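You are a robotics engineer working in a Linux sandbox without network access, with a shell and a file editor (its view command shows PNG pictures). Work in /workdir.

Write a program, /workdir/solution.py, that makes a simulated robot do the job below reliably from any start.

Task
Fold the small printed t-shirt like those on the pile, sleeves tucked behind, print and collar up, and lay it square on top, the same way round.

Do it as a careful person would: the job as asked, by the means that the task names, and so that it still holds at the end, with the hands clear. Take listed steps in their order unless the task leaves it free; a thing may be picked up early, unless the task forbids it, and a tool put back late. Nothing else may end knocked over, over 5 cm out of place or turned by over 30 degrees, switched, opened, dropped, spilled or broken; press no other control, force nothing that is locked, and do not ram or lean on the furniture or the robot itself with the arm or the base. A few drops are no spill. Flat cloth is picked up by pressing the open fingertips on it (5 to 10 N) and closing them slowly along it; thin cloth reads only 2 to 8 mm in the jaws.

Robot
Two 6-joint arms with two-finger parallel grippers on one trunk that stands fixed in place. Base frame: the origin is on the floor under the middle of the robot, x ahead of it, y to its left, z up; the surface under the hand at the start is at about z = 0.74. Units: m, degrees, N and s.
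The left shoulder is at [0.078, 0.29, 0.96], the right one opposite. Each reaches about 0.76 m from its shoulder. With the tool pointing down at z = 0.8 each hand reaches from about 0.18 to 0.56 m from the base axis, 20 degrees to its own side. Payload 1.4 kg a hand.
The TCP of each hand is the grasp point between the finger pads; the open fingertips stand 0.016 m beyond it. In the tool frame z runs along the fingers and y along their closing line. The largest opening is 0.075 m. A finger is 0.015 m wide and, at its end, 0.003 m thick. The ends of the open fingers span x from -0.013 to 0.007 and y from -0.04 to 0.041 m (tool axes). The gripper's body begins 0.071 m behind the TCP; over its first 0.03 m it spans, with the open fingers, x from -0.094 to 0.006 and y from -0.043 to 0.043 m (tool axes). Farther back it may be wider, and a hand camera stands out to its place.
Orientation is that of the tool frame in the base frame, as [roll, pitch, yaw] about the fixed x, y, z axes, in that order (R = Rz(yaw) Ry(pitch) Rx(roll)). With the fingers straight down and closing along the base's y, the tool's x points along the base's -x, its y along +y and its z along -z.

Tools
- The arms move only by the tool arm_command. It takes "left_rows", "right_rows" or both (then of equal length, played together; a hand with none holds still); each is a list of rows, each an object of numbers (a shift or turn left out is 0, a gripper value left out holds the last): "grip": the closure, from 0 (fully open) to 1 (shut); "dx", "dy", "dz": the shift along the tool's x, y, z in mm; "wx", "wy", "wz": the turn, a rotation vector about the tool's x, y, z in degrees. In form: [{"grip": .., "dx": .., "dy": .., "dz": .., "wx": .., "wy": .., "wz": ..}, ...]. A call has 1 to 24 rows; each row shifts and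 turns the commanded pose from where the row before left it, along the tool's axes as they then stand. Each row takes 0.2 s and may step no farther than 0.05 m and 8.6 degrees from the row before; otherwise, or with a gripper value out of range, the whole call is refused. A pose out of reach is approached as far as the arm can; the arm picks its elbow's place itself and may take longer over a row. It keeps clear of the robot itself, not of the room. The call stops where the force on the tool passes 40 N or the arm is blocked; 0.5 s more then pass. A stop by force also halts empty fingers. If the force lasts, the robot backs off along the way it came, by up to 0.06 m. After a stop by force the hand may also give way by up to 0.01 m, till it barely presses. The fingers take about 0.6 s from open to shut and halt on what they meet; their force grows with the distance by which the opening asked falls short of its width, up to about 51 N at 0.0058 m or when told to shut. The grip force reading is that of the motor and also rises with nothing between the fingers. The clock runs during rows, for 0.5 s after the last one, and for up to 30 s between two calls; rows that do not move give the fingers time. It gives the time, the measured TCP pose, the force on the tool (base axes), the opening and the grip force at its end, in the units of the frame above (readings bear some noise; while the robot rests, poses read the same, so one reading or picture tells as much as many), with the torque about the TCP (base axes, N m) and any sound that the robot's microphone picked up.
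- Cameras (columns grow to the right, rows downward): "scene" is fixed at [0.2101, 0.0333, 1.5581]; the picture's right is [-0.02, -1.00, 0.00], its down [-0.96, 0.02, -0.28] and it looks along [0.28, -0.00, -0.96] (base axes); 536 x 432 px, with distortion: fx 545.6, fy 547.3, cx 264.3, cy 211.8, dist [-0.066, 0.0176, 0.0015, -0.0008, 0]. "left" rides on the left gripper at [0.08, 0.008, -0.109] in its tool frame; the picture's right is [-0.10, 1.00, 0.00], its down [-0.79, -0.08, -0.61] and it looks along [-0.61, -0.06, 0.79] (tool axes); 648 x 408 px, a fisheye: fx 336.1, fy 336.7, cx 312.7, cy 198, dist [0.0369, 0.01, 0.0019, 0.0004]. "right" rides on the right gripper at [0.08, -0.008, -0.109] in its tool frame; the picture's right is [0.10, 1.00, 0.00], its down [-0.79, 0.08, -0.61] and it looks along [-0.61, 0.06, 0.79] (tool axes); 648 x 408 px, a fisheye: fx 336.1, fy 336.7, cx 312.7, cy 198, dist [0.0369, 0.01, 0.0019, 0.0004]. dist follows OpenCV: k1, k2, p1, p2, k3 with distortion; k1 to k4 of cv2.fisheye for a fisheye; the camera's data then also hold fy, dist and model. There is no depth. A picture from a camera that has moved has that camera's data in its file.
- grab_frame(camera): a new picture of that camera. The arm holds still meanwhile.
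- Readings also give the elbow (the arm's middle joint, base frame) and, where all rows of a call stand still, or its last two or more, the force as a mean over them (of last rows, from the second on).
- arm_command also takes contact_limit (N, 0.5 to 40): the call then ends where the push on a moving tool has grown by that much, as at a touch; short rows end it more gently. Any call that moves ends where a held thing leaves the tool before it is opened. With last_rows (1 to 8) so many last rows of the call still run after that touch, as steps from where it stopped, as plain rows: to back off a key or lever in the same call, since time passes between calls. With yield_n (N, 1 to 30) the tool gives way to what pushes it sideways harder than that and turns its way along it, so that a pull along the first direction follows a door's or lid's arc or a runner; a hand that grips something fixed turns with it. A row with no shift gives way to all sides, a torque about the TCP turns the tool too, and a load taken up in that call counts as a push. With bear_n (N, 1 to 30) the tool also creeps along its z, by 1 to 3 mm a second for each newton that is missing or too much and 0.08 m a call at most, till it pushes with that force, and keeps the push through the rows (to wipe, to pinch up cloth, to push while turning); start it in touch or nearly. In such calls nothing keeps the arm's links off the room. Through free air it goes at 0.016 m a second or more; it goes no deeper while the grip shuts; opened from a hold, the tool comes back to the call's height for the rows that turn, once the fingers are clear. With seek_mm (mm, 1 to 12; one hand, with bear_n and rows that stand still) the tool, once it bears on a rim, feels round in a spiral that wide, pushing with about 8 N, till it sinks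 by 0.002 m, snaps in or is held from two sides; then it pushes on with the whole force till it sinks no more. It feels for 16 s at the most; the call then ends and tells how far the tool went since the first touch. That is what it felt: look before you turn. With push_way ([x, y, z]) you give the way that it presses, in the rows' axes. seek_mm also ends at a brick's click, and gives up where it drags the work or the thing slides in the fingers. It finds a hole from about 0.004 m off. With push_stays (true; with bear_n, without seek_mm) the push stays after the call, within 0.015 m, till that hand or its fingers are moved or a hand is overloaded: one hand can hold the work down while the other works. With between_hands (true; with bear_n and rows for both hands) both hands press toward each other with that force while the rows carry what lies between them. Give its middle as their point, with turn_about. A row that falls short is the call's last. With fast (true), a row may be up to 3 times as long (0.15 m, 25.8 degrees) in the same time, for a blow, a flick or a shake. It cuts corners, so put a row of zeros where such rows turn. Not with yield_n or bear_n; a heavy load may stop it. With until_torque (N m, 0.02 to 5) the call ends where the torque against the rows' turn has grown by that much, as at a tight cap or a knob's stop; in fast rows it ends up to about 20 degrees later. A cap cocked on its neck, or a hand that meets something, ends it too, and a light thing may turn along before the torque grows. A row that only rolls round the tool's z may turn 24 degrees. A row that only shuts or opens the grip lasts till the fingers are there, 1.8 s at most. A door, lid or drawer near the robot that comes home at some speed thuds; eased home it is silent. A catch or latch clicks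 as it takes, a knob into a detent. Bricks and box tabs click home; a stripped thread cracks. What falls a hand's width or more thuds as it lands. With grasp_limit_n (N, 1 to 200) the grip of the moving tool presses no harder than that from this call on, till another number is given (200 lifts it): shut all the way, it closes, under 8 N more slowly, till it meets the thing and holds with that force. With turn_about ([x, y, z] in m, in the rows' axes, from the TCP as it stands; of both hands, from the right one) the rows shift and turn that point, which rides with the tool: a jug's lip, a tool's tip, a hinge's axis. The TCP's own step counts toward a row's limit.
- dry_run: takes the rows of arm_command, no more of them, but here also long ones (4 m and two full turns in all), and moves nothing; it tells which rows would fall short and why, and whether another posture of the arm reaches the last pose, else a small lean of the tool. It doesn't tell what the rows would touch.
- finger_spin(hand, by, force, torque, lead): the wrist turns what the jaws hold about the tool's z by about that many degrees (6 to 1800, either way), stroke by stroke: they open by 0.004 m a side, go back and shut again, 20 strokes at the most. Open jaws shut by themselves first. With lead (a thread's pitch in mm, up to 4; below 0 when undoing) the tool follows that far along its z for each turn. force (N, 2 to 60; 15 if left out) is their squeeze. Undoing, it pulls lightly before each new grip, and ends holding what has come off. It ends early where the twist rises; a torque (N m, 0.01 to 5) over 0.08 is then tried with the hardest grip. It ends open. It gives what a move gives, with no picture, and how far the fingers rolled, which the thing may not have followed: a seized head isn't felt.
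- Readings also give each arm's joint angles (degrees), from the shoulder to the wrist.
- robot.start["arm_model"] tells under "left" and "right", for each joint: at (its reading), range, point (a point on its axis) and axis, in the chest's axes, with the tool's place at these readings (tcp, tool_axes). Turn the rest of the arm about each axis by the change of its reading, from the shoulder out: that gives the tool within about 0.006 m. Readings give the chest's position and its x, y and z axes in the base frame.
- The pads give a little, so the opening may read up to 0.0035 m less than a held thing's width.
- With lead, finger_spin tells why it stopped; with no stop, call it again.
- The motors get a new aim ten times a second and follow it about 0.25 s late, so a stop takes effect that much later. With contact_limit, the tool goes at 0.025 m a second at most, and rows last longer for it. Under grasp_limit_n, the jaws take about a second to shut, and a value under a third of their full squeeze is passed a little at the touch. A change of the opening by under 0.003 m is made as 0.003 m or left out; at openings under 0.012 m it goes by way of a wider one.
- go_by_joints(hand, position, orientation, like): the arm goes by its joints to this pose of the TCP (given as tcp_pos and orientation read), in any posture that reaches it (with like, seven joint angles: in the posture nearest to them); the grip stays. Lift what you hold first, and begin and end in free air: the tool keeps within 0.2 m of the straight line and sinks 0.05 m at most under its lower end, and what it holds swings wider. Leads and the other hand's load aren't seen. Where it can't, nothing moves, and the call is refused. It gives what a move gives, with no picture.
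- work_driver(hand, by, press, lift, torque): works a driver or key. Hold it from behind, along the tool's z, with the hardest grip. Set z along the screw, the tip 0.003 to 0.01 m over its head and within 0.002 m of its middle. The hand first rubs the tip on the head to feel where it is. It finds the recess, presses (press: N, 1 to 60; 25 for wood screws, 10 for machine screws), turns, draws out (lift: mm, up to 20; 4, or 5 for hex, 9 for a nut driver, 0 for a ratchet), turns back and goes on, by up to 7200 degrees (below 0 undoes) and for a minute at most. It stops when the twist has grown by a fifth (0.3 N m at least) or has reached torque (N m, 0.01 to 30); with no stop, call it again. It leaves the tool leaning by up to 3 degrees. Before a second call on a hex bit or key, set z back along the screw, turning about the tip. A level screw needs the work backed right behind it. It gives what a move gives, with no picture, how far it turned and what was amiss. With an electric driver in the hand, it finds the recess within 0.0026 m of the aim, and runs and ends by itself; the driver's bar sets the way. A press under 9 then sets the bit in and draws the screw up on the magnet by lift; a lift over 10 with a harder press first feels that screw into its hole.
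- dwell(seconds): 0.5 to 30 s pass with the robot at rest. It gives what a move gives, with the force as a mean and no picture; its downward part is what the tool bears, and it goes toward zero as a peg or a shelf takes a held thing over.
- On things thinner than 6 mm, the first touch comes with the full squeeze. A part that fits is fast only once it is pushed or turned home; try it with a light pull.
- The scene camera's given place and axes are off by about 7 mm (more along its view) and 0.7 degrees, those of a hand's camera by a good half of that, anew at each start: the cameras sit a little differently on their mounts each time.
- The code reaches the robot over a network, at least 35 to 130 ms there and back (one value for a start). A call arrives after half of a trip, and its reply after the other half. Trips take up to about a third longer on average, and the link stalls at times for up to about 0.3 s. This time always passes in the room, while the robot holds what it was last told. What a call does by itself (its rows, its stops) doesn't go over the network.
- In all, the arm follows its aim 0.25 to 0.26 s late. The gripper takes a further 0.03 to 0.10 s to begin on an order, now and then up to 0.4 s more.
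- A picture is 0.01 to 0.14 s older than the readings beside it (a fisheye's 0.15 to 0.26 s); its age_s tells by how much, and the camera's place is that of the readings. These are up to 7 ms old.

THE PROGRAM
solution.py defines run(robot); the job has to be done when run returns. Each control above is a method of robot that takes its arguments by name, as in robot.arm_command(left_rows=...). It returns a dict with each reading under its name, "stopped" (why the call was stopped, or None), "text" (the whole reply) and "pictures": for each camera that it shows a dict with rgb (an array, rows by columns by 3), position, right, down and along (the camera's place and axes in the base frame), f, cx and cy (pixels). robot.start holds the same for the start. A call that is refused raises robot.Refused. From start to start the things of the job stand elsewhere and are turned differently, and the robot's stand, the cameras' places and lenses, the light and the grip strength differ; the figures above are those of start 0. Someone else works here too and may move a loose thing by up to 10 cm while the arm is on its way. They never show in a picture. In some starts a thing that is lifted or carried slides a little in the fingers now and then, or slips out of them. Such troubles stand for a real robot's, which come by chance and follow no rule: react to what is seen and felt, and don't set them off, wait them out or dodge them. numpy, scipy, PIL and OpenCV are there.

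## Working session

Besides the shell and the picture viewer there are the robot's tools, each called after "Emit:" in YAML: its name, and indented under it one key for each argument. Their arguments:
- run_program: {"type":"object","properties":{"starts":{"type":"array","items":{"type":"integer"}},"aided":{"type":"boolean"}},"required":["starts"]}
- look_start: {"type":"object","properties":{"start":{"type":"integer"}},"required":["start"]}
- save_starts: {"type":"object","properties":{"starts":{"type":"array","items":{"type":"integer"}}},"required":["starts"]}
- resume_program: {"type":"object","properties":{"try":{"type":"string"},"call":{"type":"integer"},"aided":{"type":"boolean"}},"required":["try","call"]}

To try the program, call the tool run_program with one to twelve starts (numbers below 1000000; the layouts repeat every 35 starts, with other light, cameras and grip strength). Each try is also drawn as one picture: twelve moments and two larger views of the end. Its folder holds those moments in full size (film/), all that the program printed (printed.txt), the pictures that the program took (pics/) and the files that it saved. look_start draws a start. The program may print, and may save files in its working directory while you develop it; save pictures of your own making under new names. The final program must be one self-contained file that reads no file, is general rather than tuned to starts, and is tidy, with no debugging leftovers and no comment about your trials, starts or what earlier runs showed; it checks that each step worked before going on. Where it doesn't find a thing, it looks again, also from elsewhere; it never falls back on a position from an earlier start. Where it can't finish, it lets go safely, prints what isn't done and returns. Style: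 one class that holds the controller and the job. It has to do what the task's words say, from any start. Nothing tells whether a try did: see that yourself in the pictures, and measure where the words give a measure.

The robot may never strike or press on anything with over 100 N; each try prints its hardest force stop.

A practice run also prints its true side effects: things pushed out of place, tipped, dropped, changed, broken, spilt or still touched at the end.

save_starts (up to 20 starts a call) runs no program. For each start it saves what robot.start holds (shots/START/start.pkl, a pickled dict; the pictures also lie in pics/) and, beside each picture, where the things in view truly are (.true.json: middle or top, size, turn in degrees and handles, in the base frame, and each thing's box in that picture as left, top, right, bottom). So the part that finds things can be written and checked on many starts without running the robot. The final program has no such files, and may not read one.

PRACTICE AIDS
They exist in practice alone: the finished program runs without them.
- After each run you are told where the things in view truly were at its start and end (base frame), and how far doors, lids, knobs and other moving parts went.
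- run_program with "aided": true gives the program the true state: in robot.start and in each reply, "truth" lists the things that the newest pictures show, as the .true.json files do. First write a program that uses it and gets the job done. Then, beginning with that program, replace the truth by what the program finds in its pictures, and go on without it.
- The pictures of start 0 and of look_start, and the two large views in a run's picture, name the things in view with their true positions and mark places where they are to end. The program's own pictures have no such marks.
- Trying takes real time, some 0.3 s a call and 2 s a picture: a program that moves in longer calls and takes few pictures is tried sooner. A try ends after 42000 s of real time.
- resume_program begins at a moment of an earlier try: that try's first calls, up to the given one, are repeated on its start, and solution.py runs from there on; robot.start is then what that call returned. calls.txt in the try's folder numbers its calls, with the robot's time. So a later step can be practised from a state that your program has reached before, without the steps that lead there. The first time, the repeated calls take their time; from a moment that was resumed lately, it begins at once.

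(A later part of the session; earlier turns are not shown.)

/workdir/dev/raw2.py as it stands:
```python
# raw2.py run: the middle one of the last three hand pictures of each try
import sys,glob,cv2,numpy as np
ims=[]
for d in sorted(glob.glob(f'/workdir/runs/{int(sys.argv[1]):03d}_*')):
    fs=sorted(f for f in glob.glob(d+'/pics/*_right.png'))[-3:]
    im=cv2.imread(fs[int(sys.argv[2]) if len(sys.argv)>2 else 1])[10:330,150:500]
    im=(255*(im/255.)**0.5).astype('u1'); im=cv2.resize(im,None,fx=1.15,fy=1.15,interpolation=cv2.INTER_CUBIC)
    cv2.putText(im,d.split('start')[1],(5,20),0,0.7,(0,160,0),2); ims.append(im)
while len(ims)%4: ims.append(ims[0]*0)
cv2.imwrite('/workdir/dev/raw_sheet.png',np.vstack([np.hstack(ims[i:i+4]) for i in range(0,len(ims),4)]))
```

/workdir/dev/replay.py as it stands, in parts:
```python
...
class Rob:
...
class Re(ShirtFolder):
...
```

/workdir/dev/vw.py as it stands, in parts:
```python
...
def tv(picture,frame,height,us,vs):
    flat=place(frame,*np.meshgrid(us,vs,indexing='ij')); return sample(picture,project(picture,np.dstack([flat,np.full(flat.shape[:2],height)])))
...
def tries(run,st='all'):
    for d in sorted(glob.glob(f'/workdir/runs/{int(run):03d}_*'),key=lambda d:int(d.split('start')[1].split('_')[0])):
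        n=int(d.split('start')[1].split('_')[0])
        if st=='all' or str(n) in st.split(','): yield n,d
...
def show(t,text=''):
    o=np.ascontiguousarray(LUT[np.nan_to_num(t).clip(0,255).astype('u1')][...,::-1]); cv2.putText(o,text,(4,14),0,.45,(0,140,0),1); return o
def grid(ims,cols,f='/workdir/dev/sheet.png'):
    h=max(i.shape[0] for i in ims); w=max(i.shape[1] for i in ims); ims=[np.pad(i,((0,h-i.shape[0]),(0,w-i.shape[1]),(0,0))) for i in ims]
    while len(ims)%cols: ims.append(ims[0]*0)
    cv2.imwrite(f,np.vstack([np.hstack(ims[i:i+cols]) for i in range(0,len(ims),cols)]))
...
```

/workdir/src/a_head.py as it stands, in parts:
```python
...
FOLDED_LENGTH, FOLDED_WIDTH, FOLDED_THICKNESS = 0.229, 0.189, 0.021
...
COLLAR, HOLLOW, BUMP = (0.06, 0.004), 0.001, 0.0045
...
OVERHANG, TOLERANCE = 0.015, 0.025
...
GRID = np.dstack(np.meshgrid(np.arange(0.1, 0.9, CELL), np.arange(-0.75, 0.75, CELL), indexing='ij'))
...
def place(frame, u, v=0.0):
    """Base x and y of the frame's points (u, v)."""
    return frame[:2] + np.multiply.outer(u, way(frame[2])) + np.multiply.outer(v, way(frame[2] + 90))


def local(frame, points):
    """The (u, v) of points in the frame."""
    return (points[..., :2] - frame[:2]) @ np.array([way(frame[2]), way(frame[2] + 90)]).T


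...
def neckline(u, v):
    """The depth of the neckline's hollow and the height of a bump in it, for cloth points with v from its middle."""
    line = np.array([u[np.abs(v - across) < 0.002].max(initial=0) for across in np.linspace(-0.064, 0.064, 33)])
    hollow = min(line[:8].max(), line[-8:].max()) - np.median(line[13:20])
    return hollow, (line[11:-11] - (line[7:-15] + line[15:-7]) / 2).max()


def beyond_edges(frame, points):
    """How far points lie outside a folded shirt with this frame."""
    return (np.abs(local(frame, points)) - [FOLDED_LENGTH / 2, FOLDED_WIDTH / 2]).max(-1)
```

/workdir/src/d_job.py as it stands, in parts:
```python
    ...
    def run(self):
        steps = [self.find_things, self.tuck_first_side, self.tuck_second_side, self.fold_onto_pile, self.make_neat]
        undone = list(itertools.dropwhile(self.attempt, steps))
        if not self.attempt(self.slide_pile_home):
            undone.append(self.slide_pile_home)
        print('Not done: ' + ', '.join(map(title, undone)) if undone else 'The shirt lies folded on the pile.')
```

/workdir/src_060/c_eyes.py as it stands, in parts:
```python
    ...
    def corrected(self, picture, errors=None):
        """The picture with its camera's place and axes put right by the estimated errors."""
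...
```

Emit:
run_program:
  starts: [683,684,685,686,687,688,689,690,691,692,693,694]

```text
start 683: the program ran to its end; ended at 382 s after 205 calls; force stops 0; side effects: none; picture: runs/068_start683/film.png
truly, at the start (base frame, m): small printed t-shirt middle [0.43, 0.074, 0.742], its own corners (two of the hem, then the upper outer ends) [[0.222, 0.269, 0.742], [0.179, -0.061, 0.742], [0.511, -0.191, 0.743], [0.576, 0.31, 0.743]], the middle of its top edge [0.631, 0.048, 0.742], 100% lying open; folded printed t-shirt middle [0.288, -0.271, 0.792], turned -87.0 degrees; folded printed t-shirt middle [0.294, -0.275, 0.771], turned -86.0 degrees; folded printed t-shirt middle [0.299, -0.27, 0.75], turned -88.0 degrees
truly, at the end (base frame, m): small printed t-shirt middle [0.282, -0.265, 0.816], its own corners (two of the hem, then the upper outer ends) [[0.352, -0.241, 0.808], [0.365, -0.261, 0.807], [0.296, -0.252, 0.811], [0.372, -0.284, 0.813]], the middle of its top edge [0.4, -0.283, 0.807], 27% lying open; folded printed t-shirt middle [0.288, -0.271, 0.792], turned -87.0 degrees; folded printed t-shirt middle [0.294, -0.275, 0.771], turned -86.0 degrees; folded printed t-shirt middle [0.299, -0.27, 0.75], turned -88.0 degrees; banded t-shirt roll middle [0.422, -0.548, 0.76], turned -89.0 degrees; brown carton left bottom flap middle [0.43, -0.73, 0.748], turned to 0.0 degrees (shut 90.0, open 0.0)
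truly, parts that move: brown carton left bottom flap turns from 90 (shut) to 0 (open) degrees: 0 at the start, 0 to 0 on the way, 0 at the end; brown carton left wall turns from 90 (shut) to 0 (open) degrees: 2 at the start, 2 to 2 on the way, 2 at the end; brown carton front bottom flap turns from 90 (shut) to 0 (open) degrees: 0 at the start, 0 to 0 on the way, 0 at the end
Trouble in 'make neat': the shirt sticks out over the pile's edge
Trouble in 'make neat': the shirt sticks out over the pile's edge
Not done: make neat

start 684: the program ran to its end; ended at 305 s after 159 calls; force stops 0; side effects: none; picture: runs/068_start684/film.png
truly, at the start (base frame, m): small printed t-shirt middle [0.522, -0.001, 0.742], its own corners (two of the hem, then the upper outer ends) [[0.3, 0.178, 0.742], [0.282, -0.155, 0.742], [0.623, -0.26, 0.743], [0.651, 0.244, 0.743]], the middle of its top edge [0.725, -0.013, 0.742], 100% lying open; folded printed t-shirt middle [0.371, -0.412, 0.792], turned -107.0 degrees; folded printed t-shirt middle [0.371, -0.423, 0.771], turned -106.0 degrees; folded printed t-shirt middle [0.378, -0.417, 0.75], turned -108.0 degrees
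truly, at the end (base frame, m): small printed t-shirt middle [0.368, -0.42, 0.815], its own corners (two of the hem, then the upper outer ends) [[0.454, -0.427, 0.808], [0.426, -0.512, 0.806], [0.386, -0.448, 0.818], [0.416, -0.432, 0.812]], the middle of its top edge [0.479, -0.451, 0.804], 29% lying open; folded printed t-shirt middle [0.374, -0.415, 0.792], turned -107.0 degrees; folded printed t-shirt middle [0.376, -0.419, 0.771], turned -107.0 degrees; folded printed t-shirt middle [0.381, -0.42, 0.75], turned -108.0 degrees; banded t-shirt roll middle [0.472, -0.648, 0.76], turned -89.0 degrees
truly, parts that move: brown carton left bottom flap turns from 90 (shut) to 0 (open) degrees: 0 at the start, 0 to 0 on the way, 0 at the end; brown carton front bottom flap turns from 90 (shut) to 0 (open) degrees: 0 at the start, 0 to 0 on the way, 0 at the end; brown carton left wall turns from 90 (shut) to 0 (open) degrees: 2 at the start, 2 to 2 on the way, 2 at the end
The shirt lies folded on the pile.

start 685: the program ran to its end; ended at 286 s after 153 calls; force stops 0; side effects: none; picture: runs/068_start685/film.png
truly, at the start (base frame, m): small printed t-shirt middle [0.506, -0.032, 0.742], its own corners (two of the hem, then the upper outer ends) [[0.286, 0.149, 0.742], [0.264, -0.183, 0.742], [0.604, -0.292, 0.743], [0.637, 0.212, 0.743]], the middle of its top edge [0.709, -0.046, 0.742], 100% lying open; folded printed t-shirt middle [0.437, -0.429, 0.792], turned -94.0 degrees; folded printed t-shirt middle [0.44, -0.438, 0.771], turned -93.0 degrees; folded printed t-shirt middle [0.446, -0.434, 0.75], turned -95.0 degrees
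truly, at the end (base frame, m): small printed t-shirt middle [0.432, -0.43, 0.814], its own corners (two of the hem, then the upper outer ends) [[0.522, -0.406, 0.806], [0.502, -0.494, 0.806], [0.504, -0.44, 0.803], [0.478, -0.45, 0.816]], the middle of its top edge [0.543, -0.422, 0.808], 30% lying open; folded printed t-shirt middle [0.438, -0.43, 0.792], turned -95.0 degrees; folded printed t-shirt middle [0.441, -0.435, 0.771], turned -96.0 degrees; folded printed t-shirt middle [0.445, -0.434, 0.75], turned -95.0 degrees; banded t-shirt roll middle [0.472, -0.648, 0.76], turned -89.0 degrees
truly, parts that move: brown carton left bottom flap turns from 90 (shut) to 0 (open) degrees: 0 at the start, 0 to 0 on the way, 0 at the end; brown carton left wall turns from 90 (shut) to 0 (open) degrees: 2 at the start, 2 to 2 on the way, 2 at the end; brown carton front bottom flap turns from 90 (shut) to 0 (open) degrees: 0 at the start, 0 to 0 on the way, 0 at the end; brown carton left top flap turns from 90 (shut) to 0 (open) degrees: 0 at the start, 0 to 0 on the way, 0 at the end; brown carton front top flap turns from 90 (shut) to 0 (open) degrees: 0 at the start, 0 to 0 on the way, 0 at the end
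The shirt lies folded on the pile.

start 686: the program ran to its end; ended at 211 s after 115 calls; force stops 0; side effects: none; picture: runs/068_start686/film.png
truly, at the start (base frame, m): small printed t-shirt middle [0.477, -0.022, 0.742], its own corners (two of the hem, then the upper outer ends) [[0.268, 0.172, 0.742], [0.227, -0.158, 0.742], [0.558, -0.285, 0.743], [0.622, 0.214, 0.743]], the middle of its top edge [0.678, -0.047, 0.742], 100% lying open; folded printed t-shirt middle [0.297, -0.36, 0.792], turned -88.0 degrees; folded printed t-shirt middle [0.304, -0.365, 0.771], turned -87.0 degrees; folded printed t-shirt middle [0.307, -0.361, 0.75], turned -90.0 degrees
truly, at the end (base frame, m): small printed t-shirt middle [0.28, -0.355, 0.815], its own corners (two of the hem, then the upper outer ends) [[0.35, -0.293, 0.806], [0.377, -0.406, 0.81], [0.32, -0.395, 0.811], [0.346, -0.324, 0.809]], the middle of its top edge [0.394, -0.355, 0.804], 28% lying open; folded printed t-shirt middle [0.297, -0.36, 0.792], turned -88.0 degrees; folded printed t-shirt middle [0.303, -0.365, 0.771], turned -87.0 degrees; folded printed t-shirt middle [0.307, -0.361, 0.75], turned -90.0 degrees; banded t-shirt roll middle [0.422, -0.648, 0.76], turned -89.0 degrees
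The shirt lies folded on the pile.

start 687: the program ran to its end; ended at 305 s after 163 calls; force stops 0; side effects: none; picture: runs/068_start687/film.png
truly, at the start (base frame, m): small printed t-shirt middle [0.535, 0.067, 0.742], its own corners (two of the hem, then the upper outer ends) [[0.305, 0.235, 0.742], [0.302, -0.098, 0.742], [0.648, -0.186, 0.743], [0.652, 0.318, 0.743]], the middle of its top edge [0.738, 0.066, 0.742], 100% lying open; folded printed t-shirt middle [0.472, -0.33, 0.792], turned -94.0 degrees; folded printed t-shirt middle [0.475, -0.339, 0.771], turned -93.0 degrees; folded printed t-shirt middle [0.48, -0.336, 0.75], turned -96.0 degrees
truly, at the end (base frame, m): small printed t-shirt middle [0.452, -0.326, 0.815], its own corners (two of the hem, then the upper outer ends) [[0.51, -0.291, 0.804], [0.546, -0.381, 0.809], [0.484, -0.337, 0.824], [0.515, -0.304, 0.805]], the middle of its top edge [0.563, -0.353, 0.804], 29% lying open; folded printed t-shirt middle [0.459, -0.33, 0.792], turned -98.0 degrees; folded printed t-shirt middle [0.461, -0.336, 0.771], turned -96.0 degrees; folded printed t-shirt middle [0.466, -0.335, 0.75], turned -96.0 degrees; banded t-shirt roll middle [0.472, -0.548, 0.76], turned -89.0 degrees
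truly, parts that move: brown carton left bottom flap turns from 90 (shut) to 0 (open) degrees: 0 at the start, 0 to 0 on the way, 0 at the end; brown carton left wall turns from 90 (shut) to 0 (open) degrees: 2 at the start, 2 to 2 on the way, 2 at the end; brown carton front bottom flap turns from 90 (shut) to 0 (open) degrees: 0 at the start, 0 to 0 on the way, 0 at the end; brown carton left top flap turns from 90 (shut) to 0 (open) degrees: 0 at the start, 0 to 0 on the way, 0 at the end; brown carton front top flap turns from 90 (shut) to 0 (open) degrees: 0 at the start, 0 to 0 on the way, 0 at the end
The shirt lies folded on the pile.

start 688: the program ran to its end; ended at 310 s after 162 calls; force stops 0; side effects: none; picture: runs/068_start688/film.png
truly, at the start (base frame, m): small printed t-shirt middle [0.451, -0.035, 0.742], its own corners (two of the hem, then the upper outer ends) [[0.23, 0.145, 0.742], [0.21, -0.187, 0.742], [0.55, -0.294, 0.743], [0.581, 0.209, 0.743]], the middle of its top edge [0.654, -0.048, 0.742], 100% lying open; folded printed t-shirt middle [0.327, -0.398, 0.792], turned -98.0 degrees; folded printed t-shirt middle [0.33, -0.41, 0.771], turned -97.0 degrees; folded printed t-shirt middle [0.336, -0.407, 0.75], turned -99.0 degrees
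truly, at the end (base frame, m): small printed t-shirt middle [0.324, -0.392, 0.815], its own corners (two of the hem, then the upper outer ends) [[0.411, -0.378, 0.807], [0.396, -0.438, 0.806], [0.386, -0.371, 0.819], [0.366, -0.39, 0.828]], the middle of its top edge [0.44, -0.405, 0.804], 28% lying open; folded printed t-shirt middle [0.332, -0.394, 0.792], turned -99.0 degrees; folded printed t-shirt middle [0.334, -0.406, 0.771], turned -97.0 degrees; folded printed t-shirt middle [0.338, -0.408, 0.75], turned -98.0 degrees; banded t-shirt roll middle [0.422, -0.648, 0.76], turned -89.0 degrees
truly, parts that move: brown carton left bottom flap turns from 90 (shut) to 0 (open) degrees: 0 at the start, 0 to 0 on the way, 0 at the end; brown carton front bottom flap turns from 90 (shut) to 0 (open) degrees: 0 at the start, 0 to 0 on the way, 0 at the end; brown carton left wall turns from 90 (shut) to 0 (open) degrees: 2 at the start, 2 to 2 on the way, 2 at the end; brown carton left top flap turns from 90 (shut) to 0 (open) degrees: 0 at the start, 0 to 0 on the way, 0 at the end
The shirt lies folded on the pile.

start 689: the program ran to its end; ended at 287 s after 159 calls; force stops 0; side effects: none; picture: runs/068_start689/film.png
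truly, at the start (base frame, m): small printed t-shirt middle [0.476, 0.038, 0.742], its own corners (two of the hem, then the upper outer ends) [[0.267, 0.232, 0.742], [0.226, -0.098, 0.742], [0.558, -0.226, 0.743], [0.621, 0.274, 0.742]], the middle of its top edge [0.677, 0.013, 0.742], 100% lying open; folded printed t-shirt middle [0.301, -0.376, 0.792], turned -95.0 degrees; folded printed t-shirt middle [0.304, -0.387, 0.771], turned -94.0 degrees; folded printed t-shirt middle [0.31, -0.383, 0.75], turned -97.0 degrees
truly, at the end (base frame, m): small printed t-shirt middle [0.287, -0.365, 0.816], its own corners (two of the hem, then the upper outer ends) [[0.36, -0.314, 0.808], [0.37, -0.389, 0.813], [0.326, -0.386, 0.82], [0.356, -0.35, 0.81]], the middle of its top edge [0.399, -0.374, 0.804], 28% lying open; folded printed t-shirt middle [0.301, -0.376, 0.792], turned -95.0 degrees; folded printed t-shirt middle [0.304, -0.387, 0.771], turned -94.0 degrees; folded printed t-shirt middle [0.31, -0.383, 0.75], turned -97.0 degrees; banded t-shirt roll middle [0.422, -0.598, 0.76], turned -89.0 degrees
truly, parts that move: brown carton left bottom flap turns from 90 (shut) to 0 (open) degrees: 0 at the start, 0 to 0 on the way, 0 at the end; brown carton front bottom flap turns from 90 (shut) to 0 (open) degrees: 0 at the start, 0 to 0 on the way, 0 at the end; brown carton left wall turns from 90 (shut) to 0 (open) degrees: 2 at the start, 2 to 2 on the way, 2 at the end; brown carton left top flap turns from 90 (shut) to 0 (open) degrees: 0 at the start, 0 to 0 on the way, 0 at the end
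The shirt lies folded on the pile.

start 690: the program ran to its end; ended at 293 s after 149 calls; force stops 0; side effects: none; picture: runs/068_start690/film.png
truly, at the start (base frame, m): small printed t-shirt middle [0.533, -0.033, 0.742], its own corners (two of the hem, then the upper outer ends) [[0.304, 0.136, 0.742], [0.3, -0.197, 0.742], [0.644, -0.287, 0.743], [0.651, 0.218, 0.743]], the middle of its top edge [0.736, -0.036, 0.742], 100% lying open; folded printed t-shirt middle [0.362, -0.406, 0.792], turned -92.0 degrees; folded printed t-shirt middle [0.366, -0.414, 0.771], turned -91.0 degrees; folded printed t-shirt middle [0.371, -0.41, 0.75], turned -94.0 degrees
truly, at the end (base frame, m): small printed t-shirt middle [0.355, -0.403, 0.816], its own corners (two of the hem, then the upper outer ends) [[0.44, -0.387, 0.81], [0.437, -0.443, 0.813], [0.41, -0.389, 0.815], [0.378, -0.4, 0.819]], the middle of its top edge [0.468, -0.392, 0.808], 29% lying open; folded printed t-shirt middle [0.364, -0.404, 0.792], turned -94.0 degrees; folded printed t-shirt middle [0.368, -0.41, 0.771], turned -92.0 degrees; folded printed t-shirt middle [0.372, -0.412, 0.75], turned -93.0 degrees; banded t-shirt roll middle [0.472, -0.648, 0.76], turned -89.0 degrees
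truly, parts that move: brown carton left bottom flap turns from 90 (shut) to 0 (open) degrees: 0 at the start, 0 to 0 on the way, 0 at the end; brown carton front bottom flap turns from 90 (shut) to 0 (open) degrees: 0 at the start, 0 to 0 on the way, 0 at the end; brown carton left wall turns from 90 (shut) to 0 (open) degrees: 2 at the start, 2 to 2 on the way, 2 at the end; brown carton left top flap turns from 90 (shut) to 0 (open) degrees: 0 at the start, 0 to 0 on the way, 0 at the end
The shirt lies folded on the pile.

start 691: the program ran to its end; ended at 263 s after 145 calls; force stops 0; side effects: none; picture: runs/068_start691/film.png
truly, at the start (base frame, m): small printed t-shirt middle [0.477, 0.034, 0.742], its own corners (two of the hem, then the upper outer ends) [[0.252, 0.209, 0.742], [0.239, -0.123, 0.742], [0.582, -0.223, 0.743], [0.602, 0.281, 0.743]], the middle of its top edge [0.68, 0.026, 0.742], 100% lying open; folded printed t-shirt middle [0.294, -0.379, 0.792], turned -92.0 degrees; folded printed t-shirt middle [0.297, -0.387, 0.771], turned -91.0 degrees; folded printed t-shirt middle [0.303, -0.383, 0.75], turned -94.0 degrees
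truly, at the end (base frame, m): small printed t-shirt middle [0.281, -0.373, 0.815], its own corners (two of the hem, then the upper outer ends) [[0.365, -0.349, 0.805], [0.365, -0.421, 0.811], [0.308, -0.379, 0.807], [0.368, -0.351, 0.811]], the middle of its top edge [0.396, -0.38, 0.804], 29% lying open; folded printed t-shirt middle [0.294, -0.379, 0.792], turned -92.0 degrees; folded printed t-shirt middle [0.297, -0.387, 0.771], turned -91.0 degrees; folded printed t-shirt middle [0.303, -0.383, 0.75], turned -94.0 degrees; banded t-shirt roll middle [0.422, -0.598, 0.76], turned -89.0 degrees
truly, parts that move: brown carton left bottom flap turns from 90 (shut) to 0 (open) degrees: 0 at the start, 0 to 0 on the way, 0 at the end; brown carton front bottom flap turns from 90 (shut) to 0 (open) degrees: 0 at the start, 0 to 0 on the way, 0 at the end; brown carton left wall turns from 90 (shut) to 0 (open) degrees: 2 at the start, 2 to 2 on the way, 2 at the end; brown carton left top flap turns from 90 (shut) to 0 (open) degrees: 0 at the start, 0 to 0 on the way, 0 at the end
The shirt lies folded on the pile.

start 692: the program ran to its end; ended at 226 s after 125 calls; force stops 0; side effects: none; picture: runs/068_start692/film.png
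truly, at the start (base frame, m): small printed t-shirt middle [0.441, 0.072, 0.742], its own corners (two of the hem, then the upper outer ends) [[0.217, 0.249, 0.742], [0.202, -0.084, 0.742], [0.544, -0.185, 0.743], [0.567, 0.319, 0.743]], the middle of its top edge [0.644, 0.063, 0.742], 100% lying open; folded printed t-shirt middle [0.366, -0.329, 0.792], turned -88.0 degrees; folded printed t-shirt middle [0.372, -0.334, 0.771], turned -87.0 degrees; folded printed t-shirt middle [0.377, -0.329, 0.75], turned -89.0 degrees
truly, at the end (base frame, m): small printed t-shirt middle [0.367, -0.326, 0.815], its own corners (two of the hem, then the upper outer ends) [[0.452, -0.287, 0.808], [0.454, -0.392, 0.807], [0.402, -0.323, 0.819], [0.428, -0.313, 0.804]], the middle of its top edge [0.48, -0.32, 0.803], 29% lying open; folded printed t-shirt middle [0.366, -0.329, 0.792], turned -88.0 degrees; folded printed t-shirt middle [0.372, -0.334, 0.771], turned -87.0 degrees; folded printed t-shirt middle [0.377, -0.329, 0.75], turned -89.0 degrees; banded t-shirt roll middle [0.422, -0.548, 0.76], turned -89.0 degrees; brown carton left bottom flap middle [0.43, -0.73, 0.748], turned to 0.0 degrees (shut 90.0, open 0.0)
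truly, parts that move: brown carton left bottom flap turns from 90 (shut) to 0 (open) degrees: 0 at the start, 0 to 0 on the way, 0 at the end; brown carton left wall turns from 90 (shut) to 0 (open) degrees: 2 at the start, 2 to 2 on the way, 2 at the end; brown carton front bottom flap turns from 90 (shut) to 0 (open) degrees: 0 at the start, 0 to 0 on the way, 0 at the end; brown carton left top flap turns from 90 (shut) to 0 (open) degrees: 0 at the start, 0 to 0 on the way, 0 at the end; brown carton front top flap turns from 90 (shut) to 0 (open) degrees: 0 at the start, 0 to 0 on the way, 0 at the end
The shirt lies folded on the pile.

start 693: the program ran to its end; ended at 277 s after 150 calls; force stops 0; side effects: none; picture: runs/068_start693/film.png
truly, at the start (base frame, m): small printed t-shirt middle [0.449, 0.111, 0.742], its own corners (two of the hem, then the upper outer ends) [[0.227, 0.29, 0.742], [0.209, -0.043, 0.742], [0.55, -0.147, 0.743], [0.577, 0.357, 0.743]], the middle of its top edge [0.652, 0.1, 0.742], 100% lying open; folded printed t-shirt middle [0.292, -0.339, 0.792], turned -85.0 degrees; folded printed t-shirt middle [0.298, -0.341, 0.771], turned -84.0 degrees; folded printed t-shirt middle [0.304, -0.337, 0.75], turned -87.0 degrees
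truly, at the end (base frame, m): small printed t-shirt middle [0.29, -0.34, 0.815], its own corners (two of the hem, then the upper outer ends) [[0.367, -0.292, 0.812], [0.364, -0.382, 0.808], [0.328, -0.381, 0.819], [0.343, -0.285, 0.817]], the middle of its top edge [0.409, -0.318, 0.801], 28% lying open; folded printed t-shirt middle [0.292, -0.339, 0.792], turned -85.0 degrees; folded printed t-shirt middle [0.298, -0.341, 0.771], turned -84.0 degrees; folded printed t-shirt middle [0.304, -0.337, 0.75], turned -87.0 degrees; banded t-shirt roll middle [0.422, -0.548, 0.76], turned -89.0 degrees; brown carton left bottom flap middle [0.43, -0.73, 0.748], turned to 0.0 degrees (shut 90.0, open 0.0)
truly, parts that move: brown carton left bottom flap turns from 90 (shut) to 0 (open) degrees: 0 at the start, 0 to 0 on the way, 0 at the end; brown carton front bottom flap turns from 90 (shut) to 0 (open) degrees: 0 at the start, 0 to 0 on the way, 0 at the end; brown carton left wall turns from 90 (shut) to 0 (open) degrees: 2 at the start, 2 to 2 on the way, 2 at the end; brown carton left top flap turns from 90 (shut) to 0 (open) degrees: 0 at the start, 0 to 0 on the way, 0 at the end
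The shirt lies folded on the pile.

start 694: the program ran to its end; ended at 288 s after 155 calls; force stops 0; side effects: none; picture: runs/068_start694/film.png
truly, at the start (base frame, m): small printed t-shirt middle [0.486, 0.029, 0.742], its own corners (two of the hem, then the upper outer ends) [[0.265, 0.209, 0.742], [0.245, -0.124, 0.742], [0.586, -0.23, 0.743], [0.616, 0.274, 0.743]], the middle of its top edge [0.689, 0.017, 0.742], 100% lying open; folded printed t-shirt middle [0.307, -0.353, 0.792], turned -103.0 degrees; folded printed t-shirt middle [0.308, -0.367, 0.771], turned -102.0 degrees; folded printed t-shirt middle [0.315, -0.36, 0.75], turned -104.0 degrees
truly, at the end (base frame, m): small printed t-shirt middle [0.304, -0.341, 0.814], its own corners (two of the hem, then the upper outer ends) [[0.382, -0.308, 0.804], [0.371, -0.387, 0.811], [0.328, -0.369, 0.82], [0.389, -0.326, 0.803]], the middle of its top edge [0.411, -0.379, 0.804], 31% lying open; folded printed t-shirt middle [0.307, -0.353, 0.792], turned -103.0 degrees; folded printed t-shirt middle [0.308, -0.367, 0.771], turned -102.0 degrees; folded printed t-shirt middle [0.315, -0.36, 0.75], turned -104.0 degrees; banded t-shirt roll middle [0.422, -0.598, 0.76], turned -89.0 degrees
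truly, parts that move: brown carton left bottom flap turns from 90 (shut) to 0 (open) degrees: 0 at the start, 0 to 0 on the way, 0 at the end; brown carton left wall turns from 90 (shut) to 0 (open) degrees: 2 at the start, 2 to 2 on the way, 2 at the end; brown carton front bottom flap turns from 90 (shut) to 0 (open) degrees: 0 at the start, 0 to 0 on the way, 0 at the end; brown carton left top flap turns from 90 (shut) to 0 (open) degrees: 0 at the start, 0 to 0 on the way, 0 at the end
Trouble in 'make neat': the shirt sticks out over the pile's edge
Trouble in 'make neat': the shirt sticks out over the pile's edge
Not done: make neat
```

```bash
cd /workdir; cp solution.py solution_068.py; cp -r src src_068; cat >> dev/ends.txt <<'E'
68 683 0.288 -0.271 -87  0.288 -0.271 -87  0.282 -0.265 0.816  0.4 -0.283 0.807
68 684 0.371 -0.412 -107  0.374 -0.415 -107  0.368 -0.42 0.815  0.479 -0.451 0.804
68 685 0.437 -0.429 -94  0.438 -0.43 -95  0.432 -0.43 0.814  0.543 -0.422 0.808
68 686 0.297 -0.36 -88  0.297 -0.36 -88  0.28 -0.355 0.815  0.394 -0.355 0.804
68 687 0.472 -0.33 -94  0.459 -0.33 -98  0.452 -0.326 0.815  0.563 -0.353 0.804
68 688 0.327 -0.398 -98  0.332 -0.394 -99  0.324 -0.392 0.815  0.44 -0.405 0.804
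68 689 0.301 -0.376 -95  0.301 -0.376 -95  0.287 -0.365 0.816  0.399 -0.374 0.804
68 690 0.362 -0.406 -92  0.364 -0.404 -94  0.355 -0.403 0.816  0.468 -0.392 0.808
68 691 0.294 -0.379 -92  0.294 -0.379 -92  0.281 -0.373 0.815  0.396 -0.38 0.804
68 692 0.366 -0.329 -88  0.366 -0.329 -88  0.367 -0.326 0.815  0.48 -0.32 0.803
68 693 0.292 -0.339 -85  0.292 -0.339 -85  0.29 -0.34 0.815  0.409 -0.318 0.801
68 694 0.307 -0.353 -103  0.307 -0.353 -103  0.304 -0.341 0.814  0.411 -0.379 0.804
E
python3 dev/fin2.py 68; python3 dev/raw2.py 68 1
```

```text
683 [True, True, True] u -128..116 v -85..101 size 245 x 187 widths [186. 170. 145. 163. 165.] true middle [-6.  6.] neck [111. -18.] pile moved 0
684 [True, True, True] u -115..115 v -105..90 size 231 x 196 widths [169. 178. 186. 194. 184.] true middle [-4. -7.] neck [111.  -4.] pile moved 4
685 [True, True, True] u -114..109 v -106..102 size 224 x 209 widths [177. 183. 196. 201. 208.] true middle [-6. -1.] neck [104.  17.] pile moved 1
686 [True, True, True] u -125..102 v -90..101 size 228 x 192 widths [177. 180. 186. 190. 183.] true middle [-17.   6.] neck [97.  2.] pile moved 0
687 [True, True, True] u -115..108 v -92..97 size 224 x 190 widths [168. 176. 187. 186. 183.] true middle [-7.  3.] neck [106.  -8.] pile moved 12
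688 [True, True, True] u -112..108 v -96..98 size 221 x 195 widths [167. 173. 184. 189. 194.] true middle [-8.  1.] neck [108.   6.] pile moved 6
689 [True, True, True] u -121..100 v -82..112 size 222 x 195 widths [168. 170. 178. 176. 173.] true middle [-15.  10.] neck [97. 11.] pile moved 0
690 [True, True, True] u -112..115 v -91..98 size 228 x 190 widths [175. 179. 187. 188. 185.] true middle [-9.  0.] neck [103.  19.] pile moved 2
691 [True, True, True] u -119..108 v -90..102 size 228 x 193 widths [175. 180. 182. 186. 181.] true middle [-13.   6.] neck [102.   3.] pile moved 0
692 [True, True, True] u -108..111 v -96..99 size 220 x 196 widths [174. 180. 187. 196. 190.] true middle [1. 3.] neck [114.   5.] pile moved 0
693 [True, True, True] u -109..113 v -88..90 size 223 x 179 widths [168. 173. 170. 175. 171.] true middle [-2. -1.] neck [118.  11.] pile moved 0
694 [True, True, True] u -114..113 v -93..112 size 228 x 206 widths [173. 182. 195. 203. 204.] true middle [-6. 11.] neck [107.  -2.] pile moved 0
```

View /workdir/dev/sheet.png

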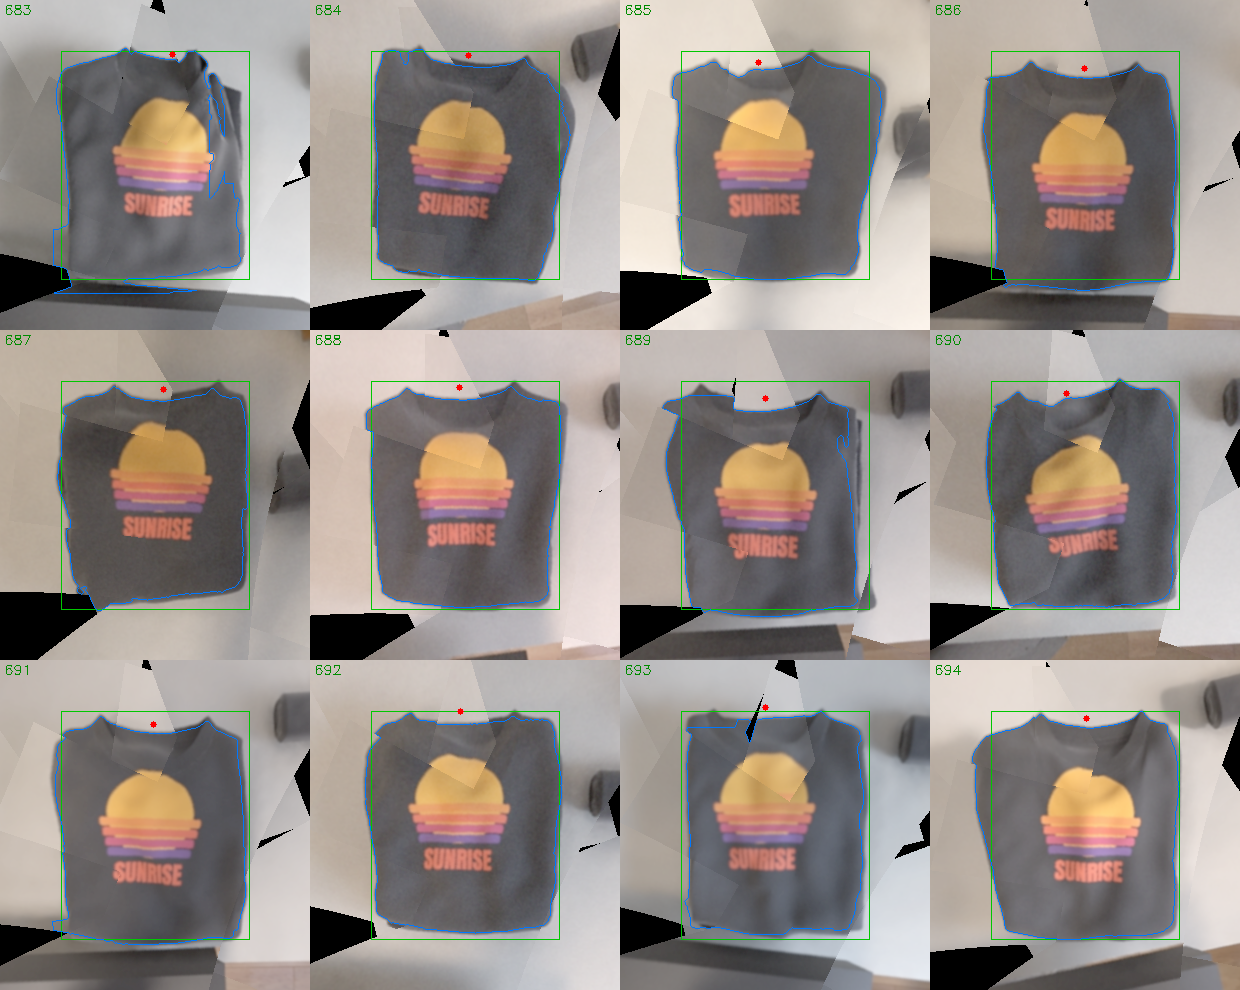

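View /workdir/dev/raw_sheet.png

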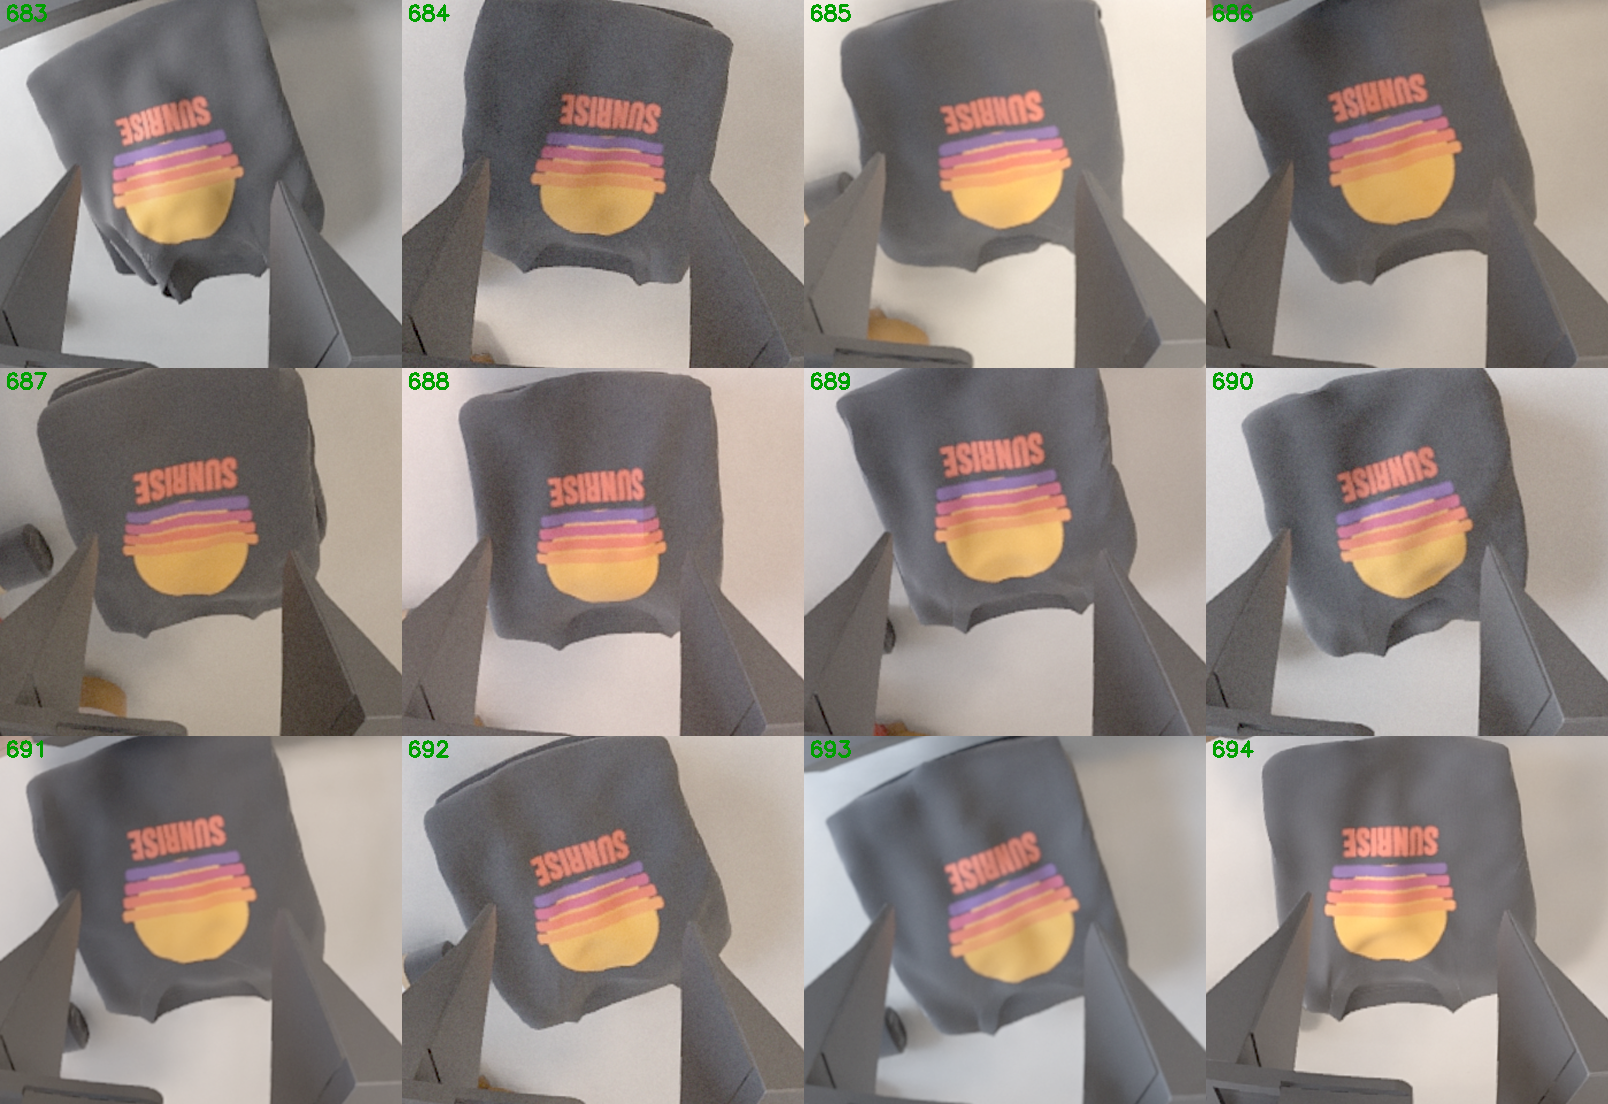

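```bash
cd /workdir; cat > dev/rp4.py <<'E'
# rp4.py run: replays final-build tries and shows the side checks
import os
exec(open('/workdir/dev/replay.py').read().split("if __name__")[0])
del Re.straighten
_dc=dark_cloth
def dark_cloth(view,core,allowed):
    c=_dc(view,core,allowed); dark_cloth.last=c; return c
def one(a):
    n,d=a; r=Rob(n,d); c=r.c=Re(r); L=[]; so=c.sticks_out; la=c.look_at; P=[]; log=[]
    def look_at(*a):
        p=la(*a); P.append(p); return p
    def st(side):
        res=so(side); uu,vv=local(c.pile,GRID[dark_cloth.last]).T
        prof=[int(1000*((side*vv)[np.abs(uu-k)<0.005].max(initial=0)-FOLDED_WIDTH/2)) for k in np.linspace(-0.1,0.1,21)]
        log.append(f'{n} side {side} {res} {prof}')
        o=show(tv(c.corrected(P[-1]),c.pile,c.top,np.arange(0.15,-0.15,-0.001),np.arange(0.15,-0.15,-0.001)),f'{n} {side} {res}')
        cv2.rectangle(o,(150-94,150-114),(150+94,150+114),(0,200,0),1); x=150-side*110; cv2.line(o,(x,30),(x,270),(0,0,255),1); L.append(o); return res
    lt=c.look_at_top; pt=c.press_top
    def look():
        m,p=lt(); u,v=local(c.pile,p).T; col=local(c.pile,place(m,*COLLAR))[1]; a=v[np.abs(u-0.065)<0.022]
        log.append('    look collar %.0f L %.0f R %.0f hollow %.1f bump %.1f'%tuple(1000*np.r_[col,a.max(),-a.min(),neckline(u,v-col)])+f' beyond {(beyond_edges(c.pile,p)>OVERHANG).sum()}'); return m,p
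    def press(spots,o,f,stroke=(0,0)):
        spots=list(spots); log.append(f'    press {len(spots)} {np.round(spots[0],3)} {np.round(stroke,3)}'); return pt(spots,o,f,stroke)
    c.look_at,c.sticks_out,c.look_at_top,c.press_top=look_at,st,look,press
    try: c.run()
    except Exception as e: log.append(f'{n} {e!r}')
    return n,L,log,c.pile
if __name__=='__main__':
    import multiprocessing as mp
    ims=[]
    with mp.Pool(2) as p:
        for n,L,log,pile in p.imap(one,list(tries(sys.argv[1],sys.argv[2] if len(sys.argv)>2 else 'all'))):
            print('=====',n,pile); print('\n'.join(log),flush=True); ims+=L
    grid(ims,6)
E
echo ok
```

```text
ok
```

Emit:
save_starts:
  starts: [683,684,685,686,687,688,689,690,691,692,693,694]

```text
shots/683: start.pkl, pics/000_scene.true.json, pics/000_right.true.json, pics/000_left.true.json
shots/684: start.pkl, pics/000_scene.true.json, pics/000_right.true.json, pics/000_left.true.json
shots/685: start.pkl, pics/000_scene.true.json, pics/000_right.true.json, pics/000_left.true.json
shots/686: start.pkl, pics/000_scene.true.json, pics/000_right.true.json, pics/000_left.true.json
shots/687: start.pkl, pics/000_scene.true.json, pics/000_right.true.json, pics/000_left.true.json
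shots/688: start.pkl, pics/000_scene.true.json, pics/000_right.true.json, pics/000_left.true.json
shots/689: start.pkl, pics/000_scene.true.json, pics/000_right.true.json, pics/000_left.true.json
shots/690: start.pkl, pics/000_scene.true.json, pics/000_right.true.json, pics/000_left.true.json
shots/691: start.pkl, pics/000_scene.true.json, pics/000_right.true.json, pics/000_left.true.json
shots/692: start.pkl, pics/000_scene.true.json, pics/000_right.true.json, pics/000_left.true.json
shots/693: start.pkl, pics/000_scene.true.json, pics/000_right.true.json, pics/000_left.true.json
shots/694: start.pkl, pics/000_scene.true.json, pics/000_right.true.json, pics/000_left.true.json
```

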